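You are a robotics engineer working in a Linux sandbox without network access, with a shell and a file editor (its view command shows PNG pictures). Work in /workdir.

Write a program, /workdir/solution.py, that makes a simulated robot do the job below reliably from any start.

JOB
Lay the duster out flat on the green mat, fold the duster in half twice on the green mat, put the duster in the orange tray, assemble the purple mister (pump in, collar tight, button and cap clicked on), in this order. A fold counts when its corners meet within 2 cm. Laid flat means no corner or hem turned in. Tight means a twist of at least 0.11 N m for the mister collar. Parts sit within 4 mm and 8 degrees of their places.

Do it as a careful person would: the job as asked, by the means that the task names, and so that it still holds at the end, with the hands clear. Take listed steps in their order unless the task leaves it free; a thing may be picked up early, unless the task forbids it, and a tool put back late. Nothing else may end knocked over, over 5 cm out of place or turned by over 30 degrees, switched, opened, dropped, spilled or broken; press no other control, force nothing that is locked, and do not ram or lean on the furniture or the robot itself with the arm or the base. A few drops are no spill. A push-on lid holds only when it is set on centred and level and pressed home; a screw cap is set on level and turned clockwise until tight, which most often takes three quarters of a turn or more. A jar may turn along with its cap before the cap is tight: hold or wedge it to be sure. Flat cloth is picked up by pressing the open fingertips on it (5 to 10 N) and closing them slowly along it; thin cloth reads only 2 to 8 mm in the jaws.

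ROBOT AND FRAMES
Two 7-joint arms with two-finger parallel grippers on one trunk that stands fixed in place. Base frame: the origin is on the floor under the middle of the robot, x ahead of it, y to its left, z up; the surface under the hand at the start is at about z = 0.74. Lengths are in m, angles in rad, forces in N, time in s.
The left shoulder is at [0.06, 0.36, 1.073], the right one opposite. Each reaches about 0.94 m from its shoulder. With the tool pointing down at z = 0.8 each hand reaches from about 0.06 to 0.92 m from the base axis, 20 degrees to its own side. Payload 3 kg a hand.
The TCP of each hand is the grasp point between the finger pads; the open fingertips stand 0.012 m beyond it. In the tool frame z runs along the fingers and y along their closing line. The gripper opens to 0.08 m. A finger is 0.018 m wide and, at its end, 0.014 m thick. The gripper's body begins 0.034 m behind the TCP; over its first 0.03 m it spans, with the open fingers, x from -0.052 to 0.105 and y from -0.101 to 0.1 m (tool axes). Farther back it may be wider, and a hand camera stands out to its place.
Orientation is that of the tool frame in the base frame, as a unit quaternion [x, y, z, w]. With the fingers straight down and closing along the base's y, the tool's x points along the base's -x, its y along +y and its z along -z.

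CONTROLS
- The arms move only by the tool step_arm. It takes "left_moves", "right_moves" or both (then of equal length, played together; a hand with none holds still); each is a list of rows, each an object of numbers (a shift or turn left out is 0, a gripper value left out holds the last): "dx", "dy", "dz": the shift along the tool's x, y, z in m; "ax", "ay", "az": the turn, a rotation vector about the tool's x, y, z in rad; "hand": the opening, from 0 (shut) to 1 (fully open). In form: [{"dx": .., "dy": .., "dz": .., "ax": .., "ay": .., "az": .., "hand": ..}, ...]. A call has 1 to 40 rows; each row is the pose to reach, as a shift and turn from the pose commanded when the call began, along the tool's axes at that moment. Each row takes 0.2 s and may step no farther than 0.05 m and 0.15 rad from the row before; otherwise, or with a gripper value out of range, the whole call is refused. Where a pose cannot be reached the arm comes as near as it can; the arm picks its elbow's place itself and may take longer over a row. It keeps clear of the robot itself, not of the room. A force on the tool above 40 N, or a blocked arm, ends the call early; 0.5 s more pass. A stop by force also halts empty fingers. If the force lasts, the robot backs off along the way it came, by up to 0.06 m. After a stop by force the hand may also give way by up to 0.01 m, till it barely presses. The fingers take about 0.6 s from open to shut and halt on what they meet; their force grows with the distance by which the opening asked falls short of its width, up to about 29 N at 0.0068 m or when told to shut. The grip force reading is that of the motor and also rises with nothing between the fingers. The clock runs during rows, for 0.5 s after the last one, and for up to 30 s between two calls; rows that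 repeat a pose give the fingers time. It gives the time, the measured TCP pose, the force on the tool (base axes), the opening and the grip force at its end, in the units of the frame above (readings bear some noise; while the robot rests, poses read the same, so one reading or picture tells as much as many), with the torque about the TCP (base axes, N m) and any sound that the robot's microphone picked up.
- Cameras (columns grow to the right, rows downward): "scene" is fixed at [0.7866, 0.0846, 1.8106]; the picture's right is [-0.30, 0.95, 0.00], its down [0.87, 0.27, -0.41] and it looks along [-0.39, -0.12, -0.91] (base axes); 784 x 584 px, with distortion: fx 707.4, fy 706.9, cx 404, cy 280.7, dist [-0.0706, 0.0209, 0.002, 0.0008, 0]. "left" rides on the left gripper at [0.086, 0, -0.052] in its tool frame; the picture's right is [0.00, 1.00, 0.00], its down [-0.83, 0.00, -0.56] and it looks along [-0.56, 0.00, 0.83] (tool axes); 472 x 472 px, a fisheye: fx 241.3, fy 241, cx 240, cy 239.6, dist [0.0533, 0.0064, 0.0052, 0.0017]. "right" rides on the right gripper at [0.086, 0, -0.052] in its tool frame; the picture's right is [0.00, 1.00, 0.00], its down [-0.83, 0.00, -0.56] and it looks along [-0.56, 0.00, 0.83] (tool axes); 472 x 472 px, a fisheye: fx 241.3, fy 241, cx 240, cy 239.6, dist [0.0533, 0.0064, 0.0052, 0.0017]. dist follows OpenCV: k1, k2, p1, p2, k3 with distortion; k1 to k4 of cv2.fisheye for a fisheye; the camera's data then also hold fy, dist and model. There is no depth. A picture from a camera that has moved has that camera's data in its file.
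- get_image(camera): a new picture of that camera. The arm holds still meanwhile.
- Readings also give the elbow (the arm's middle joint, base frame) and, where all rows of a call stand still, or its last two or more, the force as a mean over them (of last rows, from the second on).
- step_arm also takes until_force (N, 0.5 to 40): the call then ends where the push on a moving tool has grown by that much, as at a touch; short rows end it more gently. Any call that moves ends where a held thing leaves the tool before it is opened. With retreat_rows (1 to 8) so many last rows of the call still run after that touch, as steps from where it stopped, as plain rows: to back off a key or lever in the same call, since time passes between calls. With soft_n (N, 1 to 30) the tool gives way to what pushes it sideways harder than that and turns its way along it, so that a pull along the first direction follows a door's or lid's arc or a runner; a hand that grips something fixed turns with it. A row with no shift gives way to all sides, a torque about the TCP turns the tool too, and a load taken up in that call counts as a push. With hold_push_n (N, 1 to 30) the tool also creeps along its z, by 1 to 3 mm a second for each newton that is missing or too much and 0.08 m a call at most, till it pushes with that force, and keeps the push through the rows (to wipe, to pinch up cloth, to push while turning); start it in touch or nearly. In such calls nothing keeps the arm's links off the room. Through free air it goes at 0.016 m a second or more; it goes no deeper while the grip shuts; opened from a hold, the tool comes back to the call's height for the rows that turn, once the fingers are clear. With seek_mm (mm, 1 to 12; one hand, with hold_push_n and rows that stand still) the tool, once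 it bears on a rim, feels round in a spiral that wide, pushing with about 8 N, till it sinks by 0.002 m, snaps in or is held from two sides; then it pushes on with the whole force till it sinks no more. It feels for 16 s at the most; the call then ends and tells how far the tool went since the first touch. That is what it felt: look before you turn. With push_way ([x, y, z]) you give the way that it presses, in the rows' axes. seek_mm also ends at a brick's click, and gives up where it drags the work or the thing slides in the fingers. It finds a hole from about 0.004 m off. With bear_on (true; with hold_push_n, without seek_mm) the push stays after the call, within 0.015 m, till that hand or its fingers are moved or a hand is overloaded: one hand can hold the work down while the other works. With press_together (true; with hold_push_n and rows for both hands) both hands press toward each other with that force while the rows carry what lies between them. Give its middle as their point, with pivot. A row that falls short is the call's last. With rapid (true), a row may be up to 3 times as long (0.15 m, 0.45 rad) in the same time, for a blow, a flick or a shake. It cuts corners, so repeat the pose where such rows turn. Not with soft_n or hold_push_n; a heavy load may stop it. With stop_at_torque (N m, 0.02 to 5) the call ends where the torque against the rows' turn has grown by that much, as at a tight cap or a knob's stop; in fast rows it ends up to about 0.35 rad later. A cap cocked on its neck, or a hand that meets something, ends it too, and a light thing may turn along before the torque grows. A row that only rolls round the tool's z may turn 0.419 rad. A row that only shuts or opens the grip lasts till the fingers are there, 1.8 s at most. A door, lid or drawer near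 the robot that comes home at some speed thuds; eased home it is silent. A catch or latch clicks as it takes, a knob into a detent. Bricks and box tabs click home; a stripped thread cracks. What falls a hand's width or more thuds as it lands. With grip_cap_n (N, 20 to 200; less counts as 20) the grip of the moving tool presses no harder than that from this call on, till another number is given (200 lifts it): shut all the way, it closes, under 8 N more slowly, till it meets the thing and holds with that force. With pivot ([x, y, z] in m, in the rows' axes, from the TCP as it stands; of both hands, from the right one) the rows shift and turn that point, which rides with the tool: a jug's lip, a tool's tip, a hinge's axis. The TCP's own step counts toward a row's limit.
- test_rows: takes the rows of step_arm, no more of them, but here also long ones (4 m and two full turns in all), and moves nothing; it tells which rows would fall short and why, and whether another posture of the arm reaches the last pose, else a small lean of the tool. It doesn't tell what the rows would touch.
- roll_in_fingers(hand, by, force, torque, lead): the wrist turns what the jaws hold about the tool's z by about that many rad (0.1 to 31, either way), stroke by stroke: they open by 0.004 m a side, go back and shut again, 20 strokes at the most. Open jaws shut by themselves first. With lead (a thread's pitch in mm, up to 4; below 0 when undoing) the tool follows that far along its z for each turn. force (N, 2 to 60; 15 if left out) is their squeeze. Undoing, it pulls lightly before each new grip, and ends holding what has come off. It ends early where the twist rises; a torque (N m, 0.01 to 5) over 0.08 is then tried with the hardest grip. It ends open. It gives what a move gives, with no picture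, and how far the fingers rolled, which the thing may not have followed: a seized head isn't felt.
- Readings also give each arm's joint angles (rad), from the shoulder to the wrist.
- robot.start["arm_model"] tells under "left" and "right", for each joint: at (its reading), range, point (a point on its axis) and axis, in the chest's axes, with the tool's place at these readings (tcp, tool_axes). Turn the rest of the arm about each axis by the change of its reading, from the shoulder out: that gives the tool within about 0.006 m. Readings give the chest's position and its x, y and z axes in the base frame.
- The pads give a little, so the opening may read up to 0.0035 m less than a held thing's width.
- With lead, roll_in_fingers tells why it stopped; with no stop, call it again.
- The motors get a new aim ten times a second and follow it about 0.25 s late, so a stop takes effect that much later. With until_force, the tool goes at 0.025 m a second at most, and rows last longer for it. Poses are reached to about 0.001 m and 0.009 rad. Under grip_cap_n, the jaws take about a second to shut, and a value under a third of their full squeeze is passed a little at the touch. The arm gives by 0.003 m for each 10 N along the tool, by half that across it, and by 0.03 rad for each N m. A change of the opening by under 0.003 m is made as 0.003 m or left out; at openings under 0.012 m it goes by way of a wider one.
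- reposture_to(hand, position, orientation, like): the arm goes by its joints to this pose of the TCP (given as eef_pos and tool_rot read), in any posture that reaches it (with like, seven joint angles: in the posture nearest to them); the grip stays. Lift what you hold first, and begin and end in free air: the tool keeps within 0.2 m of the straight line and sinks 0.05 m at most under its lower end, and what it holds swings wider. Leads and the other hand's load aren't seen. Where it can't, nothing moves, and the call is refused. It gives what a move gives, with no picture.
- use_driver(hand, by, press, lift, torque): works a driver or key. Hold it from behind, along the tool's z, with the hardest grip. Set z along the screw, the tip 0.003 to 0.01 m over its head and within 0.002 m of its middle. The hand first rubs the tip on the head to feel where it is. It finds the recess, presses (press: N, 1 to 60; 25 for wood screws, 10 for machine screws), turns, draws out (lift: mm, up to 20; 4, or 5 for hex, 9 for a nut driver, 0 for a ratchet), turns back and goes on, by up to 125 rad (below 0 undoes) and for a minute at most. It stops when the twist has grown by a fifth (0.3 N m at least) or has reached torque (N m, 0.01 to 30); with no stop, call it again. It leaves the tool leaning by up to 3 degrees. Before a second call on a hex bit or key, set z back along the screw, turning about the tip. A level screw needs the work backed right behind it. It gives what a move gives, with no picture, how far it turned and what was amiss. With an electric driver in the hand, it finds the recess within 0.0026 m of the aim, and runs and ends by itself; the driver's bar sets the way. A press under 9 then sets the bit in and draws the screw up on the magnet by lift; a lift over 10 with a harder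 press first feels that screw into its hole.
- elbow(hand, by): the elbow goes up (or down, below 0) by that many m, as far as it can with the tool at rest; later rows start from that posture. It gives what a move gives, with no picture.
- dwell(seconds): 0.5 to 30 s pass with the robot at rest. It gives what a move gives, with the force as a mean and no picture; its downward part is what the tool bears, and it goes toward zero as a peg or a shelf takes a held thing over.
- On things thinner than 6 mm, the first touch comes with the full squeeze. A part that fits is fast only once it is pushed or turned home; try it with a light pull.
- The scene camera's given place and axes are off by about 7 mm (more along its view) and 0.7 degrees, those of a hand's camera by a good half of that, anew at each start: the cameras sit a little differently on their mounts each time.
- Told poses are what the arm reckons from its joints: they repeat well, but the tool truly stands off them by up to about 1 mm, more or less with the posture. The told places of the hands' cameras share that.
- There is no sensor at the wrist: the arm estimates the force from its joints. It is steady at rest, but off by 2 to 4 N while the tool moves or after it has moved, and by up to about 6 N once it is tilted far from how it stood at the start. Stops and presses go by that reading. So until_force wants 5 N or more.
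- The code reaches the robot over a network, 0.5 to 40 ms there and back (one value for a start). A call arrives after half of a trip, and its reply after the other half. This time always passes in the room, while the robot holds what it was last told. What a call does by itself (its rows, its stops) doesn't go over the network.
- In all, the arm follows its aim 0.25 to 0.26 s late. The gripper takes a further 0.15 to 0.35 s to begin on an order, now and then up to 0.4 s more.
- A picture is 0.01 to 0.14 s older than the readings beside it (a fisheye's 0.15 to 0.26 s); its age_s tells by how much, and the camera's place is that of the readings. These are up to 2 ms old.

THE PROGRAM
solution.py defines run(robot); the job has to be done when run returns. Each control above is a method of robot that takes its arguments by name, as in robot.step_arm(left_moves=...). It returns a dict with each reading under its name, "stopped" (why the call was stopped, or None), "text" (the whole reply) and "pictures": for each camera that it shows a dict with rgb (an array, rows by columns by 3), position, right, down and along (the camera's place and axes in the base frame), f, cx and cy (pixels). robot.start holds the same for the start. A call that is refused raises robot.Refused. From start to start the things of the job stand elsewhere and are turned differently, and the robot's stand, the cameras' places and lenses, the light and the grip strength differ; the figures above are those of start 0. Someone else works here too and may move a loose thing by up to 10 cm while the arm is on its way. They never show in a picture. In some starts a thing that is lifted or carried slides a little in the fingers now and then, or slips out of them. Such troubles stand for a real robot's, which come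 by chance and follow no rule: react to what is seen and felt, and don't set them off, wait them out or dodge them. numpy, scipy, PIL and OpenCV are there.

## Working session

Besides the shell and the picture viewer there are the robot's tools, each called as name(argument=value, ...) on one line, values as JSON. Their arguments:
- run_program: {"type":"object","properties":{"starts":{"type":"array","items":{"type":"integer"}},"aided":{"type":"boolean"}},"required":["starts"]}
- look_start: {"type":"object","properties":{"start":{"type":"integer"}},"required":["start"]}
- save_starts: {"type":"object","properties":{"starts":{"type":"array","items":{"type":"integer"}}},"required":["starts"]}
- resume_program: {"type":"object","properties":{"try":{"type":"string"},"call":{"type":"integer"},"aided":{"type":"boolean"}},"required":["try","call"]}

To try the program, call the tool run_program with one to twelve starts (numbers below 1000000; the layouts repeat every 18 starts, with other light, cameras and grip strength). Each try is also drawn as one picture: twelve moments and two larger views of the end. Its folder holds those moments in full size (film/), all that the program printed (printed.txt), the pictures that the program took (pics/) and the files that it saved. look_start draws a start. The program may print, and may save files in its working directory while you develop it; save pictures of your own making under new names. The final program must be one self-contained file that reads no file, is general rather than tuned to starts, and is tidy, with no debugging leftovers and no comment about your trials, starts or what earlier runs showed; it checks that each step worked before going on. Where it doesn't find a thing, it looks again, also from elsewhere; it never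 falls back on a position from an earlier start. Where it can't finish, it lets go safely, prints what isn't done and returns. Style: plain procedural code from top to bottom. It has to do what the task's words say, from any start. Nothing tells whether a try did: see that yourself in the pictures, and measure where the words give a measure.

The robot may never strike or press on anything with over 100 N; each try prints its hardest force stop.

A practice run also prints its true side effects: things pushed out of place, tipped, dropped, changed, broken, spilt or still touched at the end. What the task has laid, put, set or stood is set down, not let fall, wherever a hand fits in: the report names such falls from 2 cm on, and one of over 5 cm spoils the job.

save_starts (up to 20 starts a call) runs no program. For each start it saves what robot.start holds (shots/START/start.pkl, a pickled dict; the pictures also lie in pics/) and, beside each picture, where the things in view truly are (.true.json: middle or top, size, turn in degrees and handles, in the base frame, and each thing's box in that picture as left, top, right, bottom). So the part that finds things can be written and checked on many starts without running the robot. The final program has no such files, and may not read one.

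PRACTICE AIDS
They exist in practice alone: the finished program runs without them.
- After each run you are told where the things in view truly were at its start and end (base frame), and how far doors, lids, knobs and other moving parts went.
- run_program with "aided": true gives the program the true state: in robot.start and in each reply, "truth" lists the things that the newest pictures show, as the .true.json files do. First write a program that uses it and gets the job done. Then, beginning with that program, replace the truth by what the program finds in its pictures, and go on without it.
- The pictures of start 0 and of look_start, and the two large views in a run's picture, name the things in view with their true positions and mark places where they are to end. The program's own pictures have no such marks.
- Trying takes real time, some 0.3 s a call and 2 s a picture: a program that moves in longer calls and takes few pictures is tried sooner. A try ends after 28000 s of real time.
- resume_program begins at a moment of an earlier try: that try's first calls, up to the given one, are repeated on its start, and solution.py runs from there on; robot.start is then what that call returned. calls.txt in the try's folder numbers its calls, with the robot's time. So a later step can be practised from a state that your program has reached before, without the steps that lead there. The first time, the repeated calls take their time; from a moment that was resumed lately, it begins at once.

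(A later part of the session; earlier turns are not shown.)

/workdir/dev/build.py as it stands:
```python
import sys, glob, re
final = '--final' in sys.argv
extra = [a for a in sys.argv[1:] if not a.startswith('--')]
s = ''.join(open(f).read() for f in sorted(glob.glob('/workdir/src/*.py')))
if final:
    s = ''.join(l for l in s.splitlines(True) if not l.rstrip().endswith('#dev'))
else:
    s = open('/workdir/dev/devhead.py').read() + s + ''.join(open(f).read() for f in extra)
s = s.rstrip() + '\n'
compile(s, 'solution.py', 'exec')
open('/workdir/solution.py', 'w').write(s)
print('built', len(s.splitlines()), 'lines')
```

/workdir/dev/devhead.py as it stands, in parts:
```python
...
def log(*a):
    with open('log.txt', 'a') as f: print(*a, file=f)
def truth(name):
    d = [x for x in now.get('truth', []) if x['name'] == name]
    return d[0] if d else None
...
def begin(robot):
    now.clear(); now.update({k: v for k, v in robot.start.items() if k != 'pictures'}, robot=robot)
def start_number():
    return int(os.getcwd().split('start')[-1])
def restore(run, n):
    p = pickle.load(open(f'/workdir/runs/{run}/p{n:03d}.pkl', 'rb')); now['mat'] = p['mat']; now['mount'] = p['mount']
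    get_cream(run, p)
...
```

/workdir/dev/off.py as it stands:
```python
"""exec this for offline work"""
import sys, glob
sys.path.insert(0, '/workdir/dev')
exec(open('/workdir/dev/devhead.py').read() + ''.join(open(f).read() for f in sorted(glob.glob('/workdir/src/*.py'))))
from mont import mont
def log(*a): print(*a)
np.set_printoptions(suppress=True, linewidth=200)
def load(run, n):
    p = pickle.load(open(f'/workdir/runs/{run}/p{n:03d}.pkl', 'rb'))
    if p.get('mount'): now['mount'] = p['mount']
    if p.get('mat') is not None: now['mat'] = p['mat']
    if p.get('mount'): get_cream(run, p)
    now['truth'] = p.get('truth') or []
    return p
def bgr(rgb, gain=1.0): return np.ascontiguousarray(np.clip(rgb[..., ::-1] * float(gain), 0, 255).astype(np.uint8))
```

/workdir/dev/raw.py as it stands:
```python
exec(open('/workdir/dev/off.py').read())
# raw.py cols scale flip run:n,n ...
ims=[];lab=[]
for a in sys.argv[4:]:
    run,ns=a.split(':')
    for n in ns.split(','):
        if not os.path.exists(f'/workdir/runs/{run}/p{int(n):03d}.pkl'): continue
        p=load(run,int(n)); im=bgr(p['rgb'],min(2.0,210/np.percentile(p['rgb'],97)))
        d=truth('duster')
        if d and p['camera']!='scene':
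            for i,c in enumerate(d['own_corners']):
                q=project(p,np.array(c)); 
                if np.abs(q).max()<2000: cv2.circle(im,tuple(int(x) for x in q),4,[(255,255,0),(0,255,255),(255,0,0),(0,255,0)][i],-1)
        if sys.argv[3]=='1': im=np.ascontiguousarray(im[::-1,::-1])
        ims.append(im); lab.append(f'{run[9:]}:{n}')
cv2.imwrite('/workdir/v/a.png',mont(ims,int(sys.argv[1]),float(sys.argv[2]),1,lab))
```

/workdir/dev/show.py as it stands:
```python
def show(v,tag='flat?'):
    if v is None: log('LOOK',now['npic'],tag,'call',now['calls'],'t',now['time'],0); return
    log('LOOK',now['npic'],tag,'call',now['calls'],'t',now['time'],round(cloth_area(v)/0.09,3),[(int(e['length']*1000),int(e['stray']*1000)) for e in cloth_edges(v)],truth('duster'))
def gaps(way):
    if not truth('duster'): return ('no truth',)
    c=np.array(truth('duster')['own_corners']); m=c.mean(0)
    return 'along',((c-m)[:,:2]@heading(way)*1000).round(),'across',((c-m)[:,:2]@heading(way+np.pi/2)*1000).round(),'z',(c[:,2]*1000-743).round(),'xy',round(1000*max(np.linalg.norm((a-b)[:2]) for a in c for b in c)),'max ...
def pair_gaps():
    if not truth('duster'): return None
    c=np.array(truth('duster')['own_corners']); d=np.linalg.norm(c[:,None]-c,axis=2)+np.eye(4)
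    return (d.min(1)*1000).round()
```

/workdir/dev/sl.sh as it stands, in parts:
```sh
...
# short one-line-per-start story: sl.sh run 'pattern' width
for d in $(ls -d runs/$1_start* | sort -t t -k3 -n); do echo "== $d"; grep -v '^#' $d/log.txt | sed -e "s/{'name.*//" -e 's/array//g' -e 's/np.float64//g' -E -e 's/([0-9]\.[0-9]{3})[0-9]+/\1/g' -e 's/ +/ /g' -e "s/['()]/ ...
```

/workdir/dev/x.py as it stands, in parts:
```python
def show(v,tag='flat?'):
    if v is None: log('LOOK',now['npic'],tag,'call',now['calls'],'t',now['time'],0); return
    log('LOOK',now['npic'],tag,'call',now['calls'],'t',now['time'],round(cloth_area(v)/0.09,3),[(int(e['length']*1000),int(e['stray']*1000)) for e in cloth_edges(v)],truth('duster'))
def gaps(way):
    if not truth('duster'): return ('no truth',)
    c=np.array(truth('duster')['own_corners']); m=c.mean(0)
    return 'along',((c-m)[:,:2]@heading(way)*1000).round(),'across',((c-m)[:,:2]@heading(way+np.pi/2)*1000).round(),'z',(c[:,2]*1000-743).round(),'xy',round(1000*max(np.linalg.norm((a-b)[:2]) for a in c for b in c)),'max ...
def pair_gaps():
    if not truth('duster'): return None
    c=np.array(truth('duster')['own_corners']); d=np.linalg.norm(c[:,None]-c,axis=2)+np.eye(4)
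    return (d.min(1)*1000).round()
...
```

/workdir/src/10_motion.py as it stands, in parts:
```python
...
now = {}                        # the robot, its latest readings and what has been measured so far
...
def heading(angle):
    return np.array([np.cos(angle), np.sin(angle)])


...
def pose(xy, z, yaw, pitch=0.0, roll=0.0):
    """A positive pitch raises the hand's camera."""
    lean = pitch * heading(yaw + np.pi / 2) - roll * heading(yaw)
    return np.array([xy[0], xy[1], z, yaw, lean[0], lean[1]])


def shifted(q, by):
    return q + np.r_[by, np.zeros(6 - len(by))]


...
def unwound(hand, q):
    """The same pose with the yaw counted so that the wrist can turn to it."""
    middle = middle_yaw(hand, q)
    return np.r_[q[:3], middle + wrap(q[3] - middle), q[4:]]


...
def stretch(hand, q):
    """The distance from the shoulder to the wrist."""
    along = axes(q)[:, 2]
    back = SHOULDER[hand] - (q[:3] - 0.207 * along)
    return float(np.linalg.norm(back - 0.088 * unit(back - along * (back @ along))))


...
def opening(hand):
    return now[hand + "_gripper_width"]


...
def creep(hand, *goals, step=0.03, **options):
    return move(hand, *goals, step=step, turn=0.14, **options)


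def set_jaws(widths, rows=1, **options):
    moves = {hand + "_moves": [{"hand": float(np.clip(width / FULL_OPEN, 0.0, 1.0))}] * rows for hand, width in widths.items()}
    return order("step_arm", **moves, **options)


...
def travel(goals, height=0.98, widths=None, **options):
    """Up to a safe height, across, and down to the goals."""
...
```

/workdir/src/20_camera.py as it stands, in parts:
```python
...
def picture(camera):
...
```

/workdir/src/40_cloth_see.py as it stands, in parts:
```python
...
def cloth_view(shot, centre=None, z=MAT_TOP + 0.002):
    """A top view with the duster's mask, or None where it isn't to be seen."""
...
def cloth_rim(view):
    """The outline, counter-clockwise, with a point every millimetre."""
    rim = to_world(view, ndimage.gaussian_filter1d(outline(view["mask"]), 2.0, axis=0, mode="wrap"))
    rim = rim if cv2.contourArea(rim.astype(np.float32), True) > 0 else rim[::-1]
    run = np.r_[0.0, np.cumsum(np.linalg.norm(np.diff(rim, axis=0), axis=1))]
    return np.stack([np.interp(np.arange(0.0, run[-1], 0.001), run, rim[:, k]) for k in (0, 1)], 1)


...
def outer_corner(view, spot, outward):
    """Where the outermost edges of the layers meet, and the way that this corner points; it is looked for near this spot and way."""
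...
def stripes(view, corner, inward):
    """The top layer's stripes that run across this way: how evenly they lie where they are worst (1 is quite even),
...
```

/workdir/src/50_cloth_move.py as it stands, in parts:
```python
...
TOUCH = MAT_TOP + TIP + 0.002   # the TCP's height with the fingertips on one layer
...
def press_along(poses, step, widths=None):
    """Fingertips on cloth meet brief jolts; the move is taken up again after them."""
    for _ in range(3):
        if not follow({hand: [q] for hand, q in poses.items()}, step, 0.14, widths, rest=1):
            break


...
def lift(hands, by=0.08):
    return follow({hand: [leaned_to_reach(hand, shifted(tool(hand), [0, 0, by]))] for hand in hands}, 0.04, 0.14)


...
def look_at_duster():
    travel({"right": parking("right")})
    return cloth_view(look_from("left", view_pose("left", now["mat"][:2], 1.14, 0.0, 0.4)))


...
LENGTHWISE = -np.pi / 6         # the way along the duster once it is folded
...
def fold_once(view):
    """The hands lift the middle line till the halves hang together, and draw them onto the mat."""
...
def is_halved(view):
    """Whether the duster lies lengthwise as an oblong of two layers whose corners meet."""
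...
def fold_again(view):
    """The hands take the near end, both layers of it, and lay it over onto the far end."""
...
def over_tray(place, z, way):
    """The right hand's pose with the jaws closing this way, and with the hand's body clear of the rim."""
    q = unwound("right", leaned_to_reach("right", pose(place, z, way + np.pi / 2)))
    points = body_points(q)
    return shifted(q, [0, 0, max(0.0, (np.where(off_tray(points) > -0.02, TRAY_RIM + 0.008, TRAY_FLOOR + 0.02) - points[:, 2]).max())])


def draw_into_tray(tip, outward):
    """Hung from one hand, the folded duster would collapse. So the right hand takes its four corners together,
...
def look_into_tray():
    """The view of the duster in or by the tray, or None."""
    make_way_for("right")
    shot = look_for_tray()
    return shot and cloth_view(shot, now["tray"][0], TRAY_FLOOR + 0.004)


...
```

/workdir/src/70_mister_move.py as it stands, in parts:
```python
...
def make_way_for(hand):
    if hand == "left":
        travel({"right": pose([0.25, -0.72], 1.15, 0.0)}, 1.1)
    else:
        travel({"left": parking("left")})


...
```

View /workdir/v/a.png

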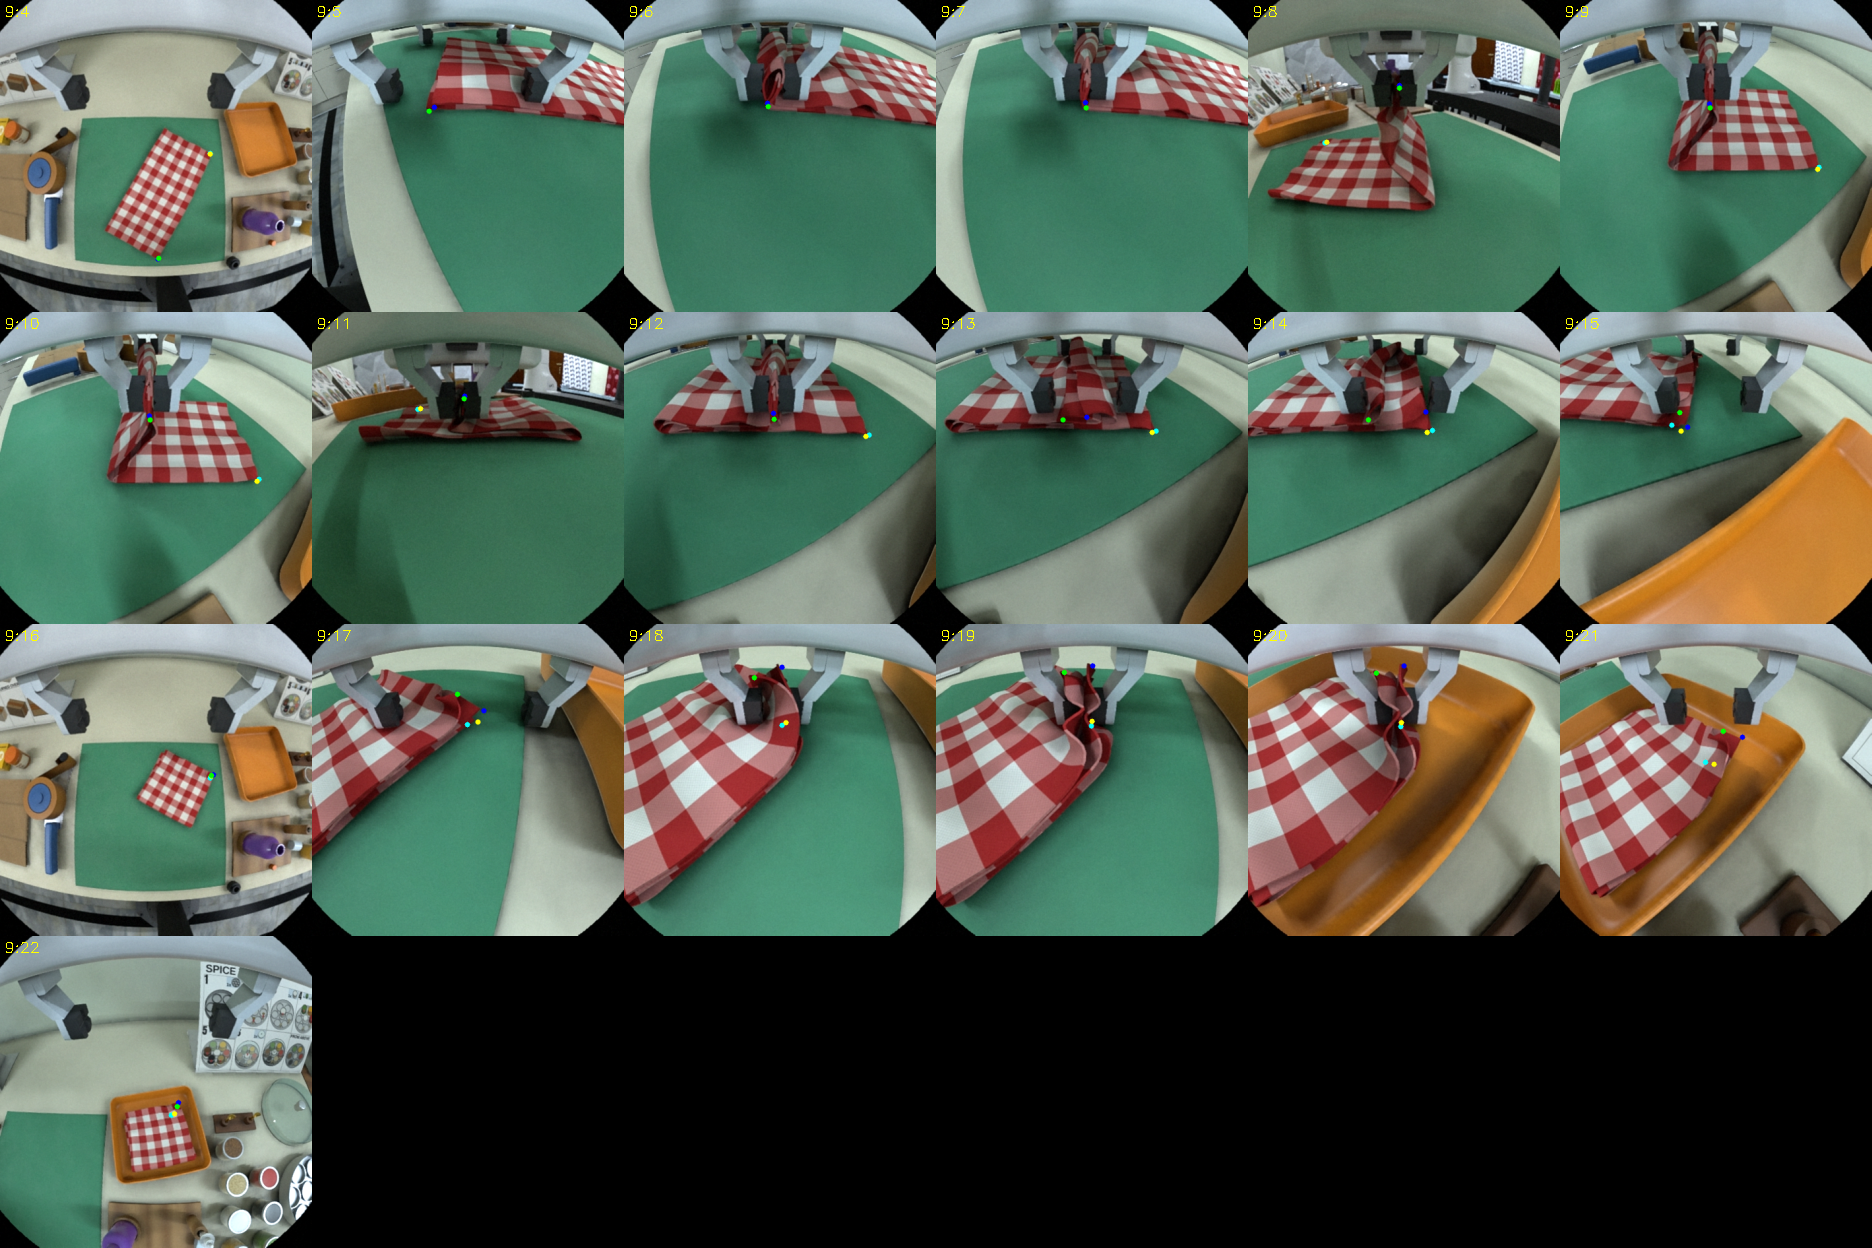

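```bash
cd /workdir
cat > dev/e41.py <<'E'
def uncurl(spot,outward,gap,close,tag,z=-0.002):
    for pitch in np.arange(0.0, -0.5, -0.02):
        q=unwound('right',pose(spot-gap/2*heading(outward),TOUCH+z-0.007*pitch,outward+np.pi/2,pitch))
        if stretch('right',q)<0.695: break
    travel({'right':shifted(q,[0,0,0.035])},0.82,widths={'right':gap},rest=3)
    press_along({'right':q},0.01)
    if close: set_jaws({'right':gap-close},2)
    picture('right'); log('RESULT',tag,'pressed',now['npic'],now['right_force'],opening('right'),*gaps(outward))
    if close: set_jaws({'right':gap},2)
    lift(['right'],0.04); picture('right'); log('RESULT',tag,'free',now['npic'],*gaps(outward))
def top_corner(v,out):
    tip,out=outer_corner(v,cloth_rim(v).mean(0)+0.1*heading(out),out)
    s=[stripes(v,tip,out+t)[1]-0.003 for t in (-0.75*np.pi,0.75*np.pi)]
    top=tip+s[0]*heading(out-0.75*np.pi)+s[1]*heading(out+0.75*np.pi)
    log('TOP',tip,top,out,truth('duster')['own_corners'])
    return tip,top,out
def run(robot):
    begin(robot); restore('050_start%d'%start_number(),12)
    now['tray']=(np.array([0.7646,-0.209]),0.157); now['bottle']=np.array([0.5408,-0.1372,0.874,0.0,0.0,1.0])
    v=cloth_view(picture('left')); show(v)
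    fold_once(v)
    v=look_at_duster(); log('RESULT fold1',now['npic'],is_halved(v),pair_gaps())
    fold_again(v)
    v=look_at_duster()
    log('RESULT fold2',now['npic'],'call',now['calls'],*gaps(LENGTHWISE))
    if gaps(0)[-3]>30: return
    out=LENGTHWISE-np.pi/4
    make_way_for('right')
    tip,top,out=top_corner(v,out); way=out+np.pi/4
    uncurl(top-0.005*heading(way)+0.010*heading(way+np.pi/2),way,0.055,0,'press')
    uncurl(top-0.005*heading(way)+0.010*heading(way+np.pi/2),way,0.055,0.009,'pinch')
    now['peek']=1
    global SCOOP
    SCOOP=0.056
    draw_into_tray(tip,out)
    v=look_into_tray(); log('RESULT tray',now['npic'],'call',now['calls'],*gaps(now['tray'][1]-np.pi/4))
    tip,top,out=top_corner(v,now['tray'][1]-np.pi/4)
    set_jaws({'right':0.0})
    travel({'right':over_tray(tip-0.08*heading(out),TOUCH+0.012,out)},0.85)
    creep('right',over_tray(tip-0.04*heading(out),TOUCH+0.009,out),over_tray(tip-0.018*heading(out),TOUCH+0.007,out),step=0.01)
    lift(['right'],0.04); picture('right'); log('RESULT swept',now['npic'],*gaps(out))
    top=np.array(max(truth('duster')['own_corners'],key=lambda c:c[2]))[:2]
    uncurl(top-0.006*heading(out),out,0.075,0.012,'tray pinch',-0.001)
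    v=look_into_tray()
E
cat dev/show.py dev/mh.py dev/e41.py > dev/x.py; python3 dev/build.py dev/x.py
```

```text
built 2116 lines
```

resume_program(try="050_start9", call=153, aided=true)

```text
start 9: the program crashed; ended at 361 s after 87 calls; force stops 2, the hardest at 45 N; side effects: sx cumin was pushed out of place; sx rest was pushed out of place; picture: runs/092_start9/film.png
truly, at the start (base frame, m): duster middle [0.632, 0.084, 0.76], its own corners [[0.596, 0.028, 0.744], [0.551, 0.072, 0.774], [0.686, 0.109, 0.744], [0.741, 0.04, 0.744]], 24% lying open; green mat top [0.625, 0.118, 0.743], turned 90.0 degrees; duster tray top [0.766, -0.209, 0.744], turned -81.0 degrees; mister pump middle [0.559, -0.285, 0.817], turned -90.0 degrees; mister collar middle [0.422, -0.099, 0.752], turned 136.0 degrees; spray button middle [0.459, -0.221, 0.756], turned 178.0 degrees; mister cap middle [0.508, -0.305, 0.762], turned -110.0 degrees; salt pot middle [0.555, -0.375, 0.767], turned 90.0 degrees; turmeric pot middle [0.475, -0.375, 0.767], turned 90.0 degrees; coriander pot middle [0.635, -0.375, 0.767], turned 90.0 degrees; pepper pot middle [0.555, -0.457, 0.767], turned 90.0 degrees; cardamom pot middle [0.475, -0.457, 0.767], turned 90.0 degrees; mister bottle middle [0.54, -0.138, 0.81], turned -90.0 degrees; chilli pot middle [0.635, -0.457, 0.767], turned 90.0 degrees; mister board middle [0.525, -0.2, 0.786], turned -90.0 degrees; cumin pot middle [0.715, -0.375, 0.767], turned 90.0 degrees
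truly, at the end (base frame, m): duster middle [0.602, 0.107, 0.759], its own corners [[0.641, 0.144, 0.744], [0.554, 0.126, 0.761], [0.533, 0.137, 0.757], [0.516, 0.137, 0.751]], 19% lying open; green mat top [0.625, 0.118, 0.743], turned 90.0 degrees; duster tray top [0.81, -0.286, 0.744], turned -69.0 degrees; mister pump middle [0.559, -0.285, 0.817], turned -90.0 degrees; mister collar middle [0.422, -0.099, 0.752], turned 136.0 degrees; spray button middle [0.459, -0.221, 0.756], turned 178.0 degrees; mister cap middle [0.508, -0.305, 0.762], turned -110.0 degrees; orange tray middle [0.81, -0.286, 0.757], turned -69.0 degrees; brown carton back bottom flap middle [0.496, 0.57, 0.751], turned to 0.0 degrees (shut 90.0, open 0.0); brown carton right bottom flap middle [0.5, 0.54, 0.744], turned to -0.0 degrees (shut 90.0, open 0.0); mister bottle middle [0.54, -0.138, 0.81], turned -90.0 degrees; spice spoon middle [0.83, -0.427, 0.779], turned -104.0 degrees; coriander pot middle [0.635, -0.375, 0.767], turned 90.0 degrees; brown carton back wall middle [0.585, 0.57, 0.751], turned to 178.0 degrees (shut 90.0, open 0.0); brown carton right wall middle [0.585, 0.54, 0.744], turned to 2.0 degrees (shut 90.0, open 0.0); cumin pot middle [0.751, -0.447, 0.767], turned 47.0 degrees
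truly, parts that move: brown carton right wall turns from 90 (shut) to 0 (open) degrees: 2 at the start, 2 to 2 on the way, 2 at the end; brown carton right top flap turns from 90 (shut) to 0 (open) degrees: -0 at the start, -0 to -0 on the way, -0 at the end; brown carton right bottom flap turns from 90 (shut) to 0 (open) degrees: -0 at the start, -0 to -0 on the way, -0 at the end; brown carton back wall turns from 90 (shut) to 0 (open) degrees: 178 at the start, 178 to 178 on the way, 178 at the end; brown carton back bottom flap turns from 90 (shut) to 0 (open) degrees: 0 at the start, 0 to 0 on the way, 0 at the end; brown carton back top flap turns from 90 (shut) to 0 (open) degrees: 0 at the start, 0 to 0 on the way, 0 at the end; brown carton front bottom flap turns from 90 (shut) to 0 (open) degrees: 0 at the start, 0 to 0 on the way, 0 at the end; brown carton left bottom flap turns from 90 (shut) to 0 (open) degrees: 0 at the start, 0 to 0 on the way, 0 at the end
Traceback (most recent call last):
  File "solution.py", line 2109, in run
    tip,top,out=top_corner(v,now['tray'][1]-np.pi/4)
                ~~~~~~~~~~^^^^^^^^^^^^^^^^^^^^^^^^^^
  File "solution.py", line 2084, in top_corner
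    tip,out=outer_corner(v,cloth_rim(v).mean(0)+0.1*heading(out),out)
                           ~~~~~~~~~^^^
  File "solution.py", line 573, in cloth_rim
    rim = to_world(view, ndimage.gaussian_filter1d(outline(view["mask"]), 2.0, axis=0, mode="wrap"))
                                                           ~~~~^^^^^^^^
TypeError: 'NoneType' object is not subscriptable
```

```bash
cd /workdir; r=$(ls runs | tail -1); echo $r; grep -E "^(RESULT|NECK|OPEN|SWEPT|TNECK|DRAWN|TFREE|MEET|DOWN|TENT|PINCH|TOP)" runs/$r/log.txt | sed "s/{'name.*//" | cut -c1-220; python3 dev/raw.py 5 0.8 1 $r:$(seq -s, 4 24)
```

```text
092_start9
PINCH -0.002 [('left', 0.7572, 0.0024, 6.7), ('right', 0.7573, 0.0024, 3.9)]
RESULT fold1 2 True [2. 2. 4. 4.]
PINCH 0.0 [('right', 0.7577, 0.0067, 7.0), ('left', 0.7589, 0.0045, 10.4)]
RESULT fold2 4 call 45 along [ -2.   7.   7. -12.] across [ 2.  2. -1. -3.] z [ 1.  1. 10.  9.] xy 20 max 21
TOP [ 0.72629229 -0.05588181] [ 0.72305611 -0.0527703 ] -1.2289969389957465 [[0.717, -0.039, 0.744], [0.725, -0.043, 0.744], [0.724, -0.046, 0.753], [0.706, -0.038, 0.752]]
RESULT press pressed 5 [-1.7, -2.1, 8.0] 0.055 along [ -2.   7.   8. -13.] across [ 2.  2. -1. -2.] z [ 1.  1.  2. 10.] xy 21 max 22
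RESULT press free 6 along [ -2.   7.   8. -13.] across [ 2.  2. -1. -2.] z [ 1.  1.  9. 10.] xy 21 max 22
RESULT pinch pressed 7 [-2.5, -1.1, 5.9] 0.0458 along [ -1.   8.   3. -11.] across [ 1.  1. -0. -2.] z [ 1.  1.  2. 11.] xy 20 max 22
RESULT pinch free 8 along [ -2.   7.   7. -12.] across [ 1.  1. -1. -2.] z [ 1.  1.  8. 11.] xy 19 max 21
DOWN 9 [([-7.0, -3.2, 16.9], [-0.72, -0.3, -0.29])] 
TENT 10 [([-0.4, -6.0, 18.7], 0.0115)] 
PINCH 0.0 [('right', 0.7577, 0.0042, 19.2)]
TNECK 11 along [ 6. -3. -3.  0.] across [  1.   7.   6. -13.] z [ 1.  2. 13. 22.] xy 21 max 29
RESULT tray 12 call 87 along [ 70.  -2. -26. -41.] across [ 40. -12. -11. -18.] z [ 1. 18. 14.  8.] xy 125 max 125
```

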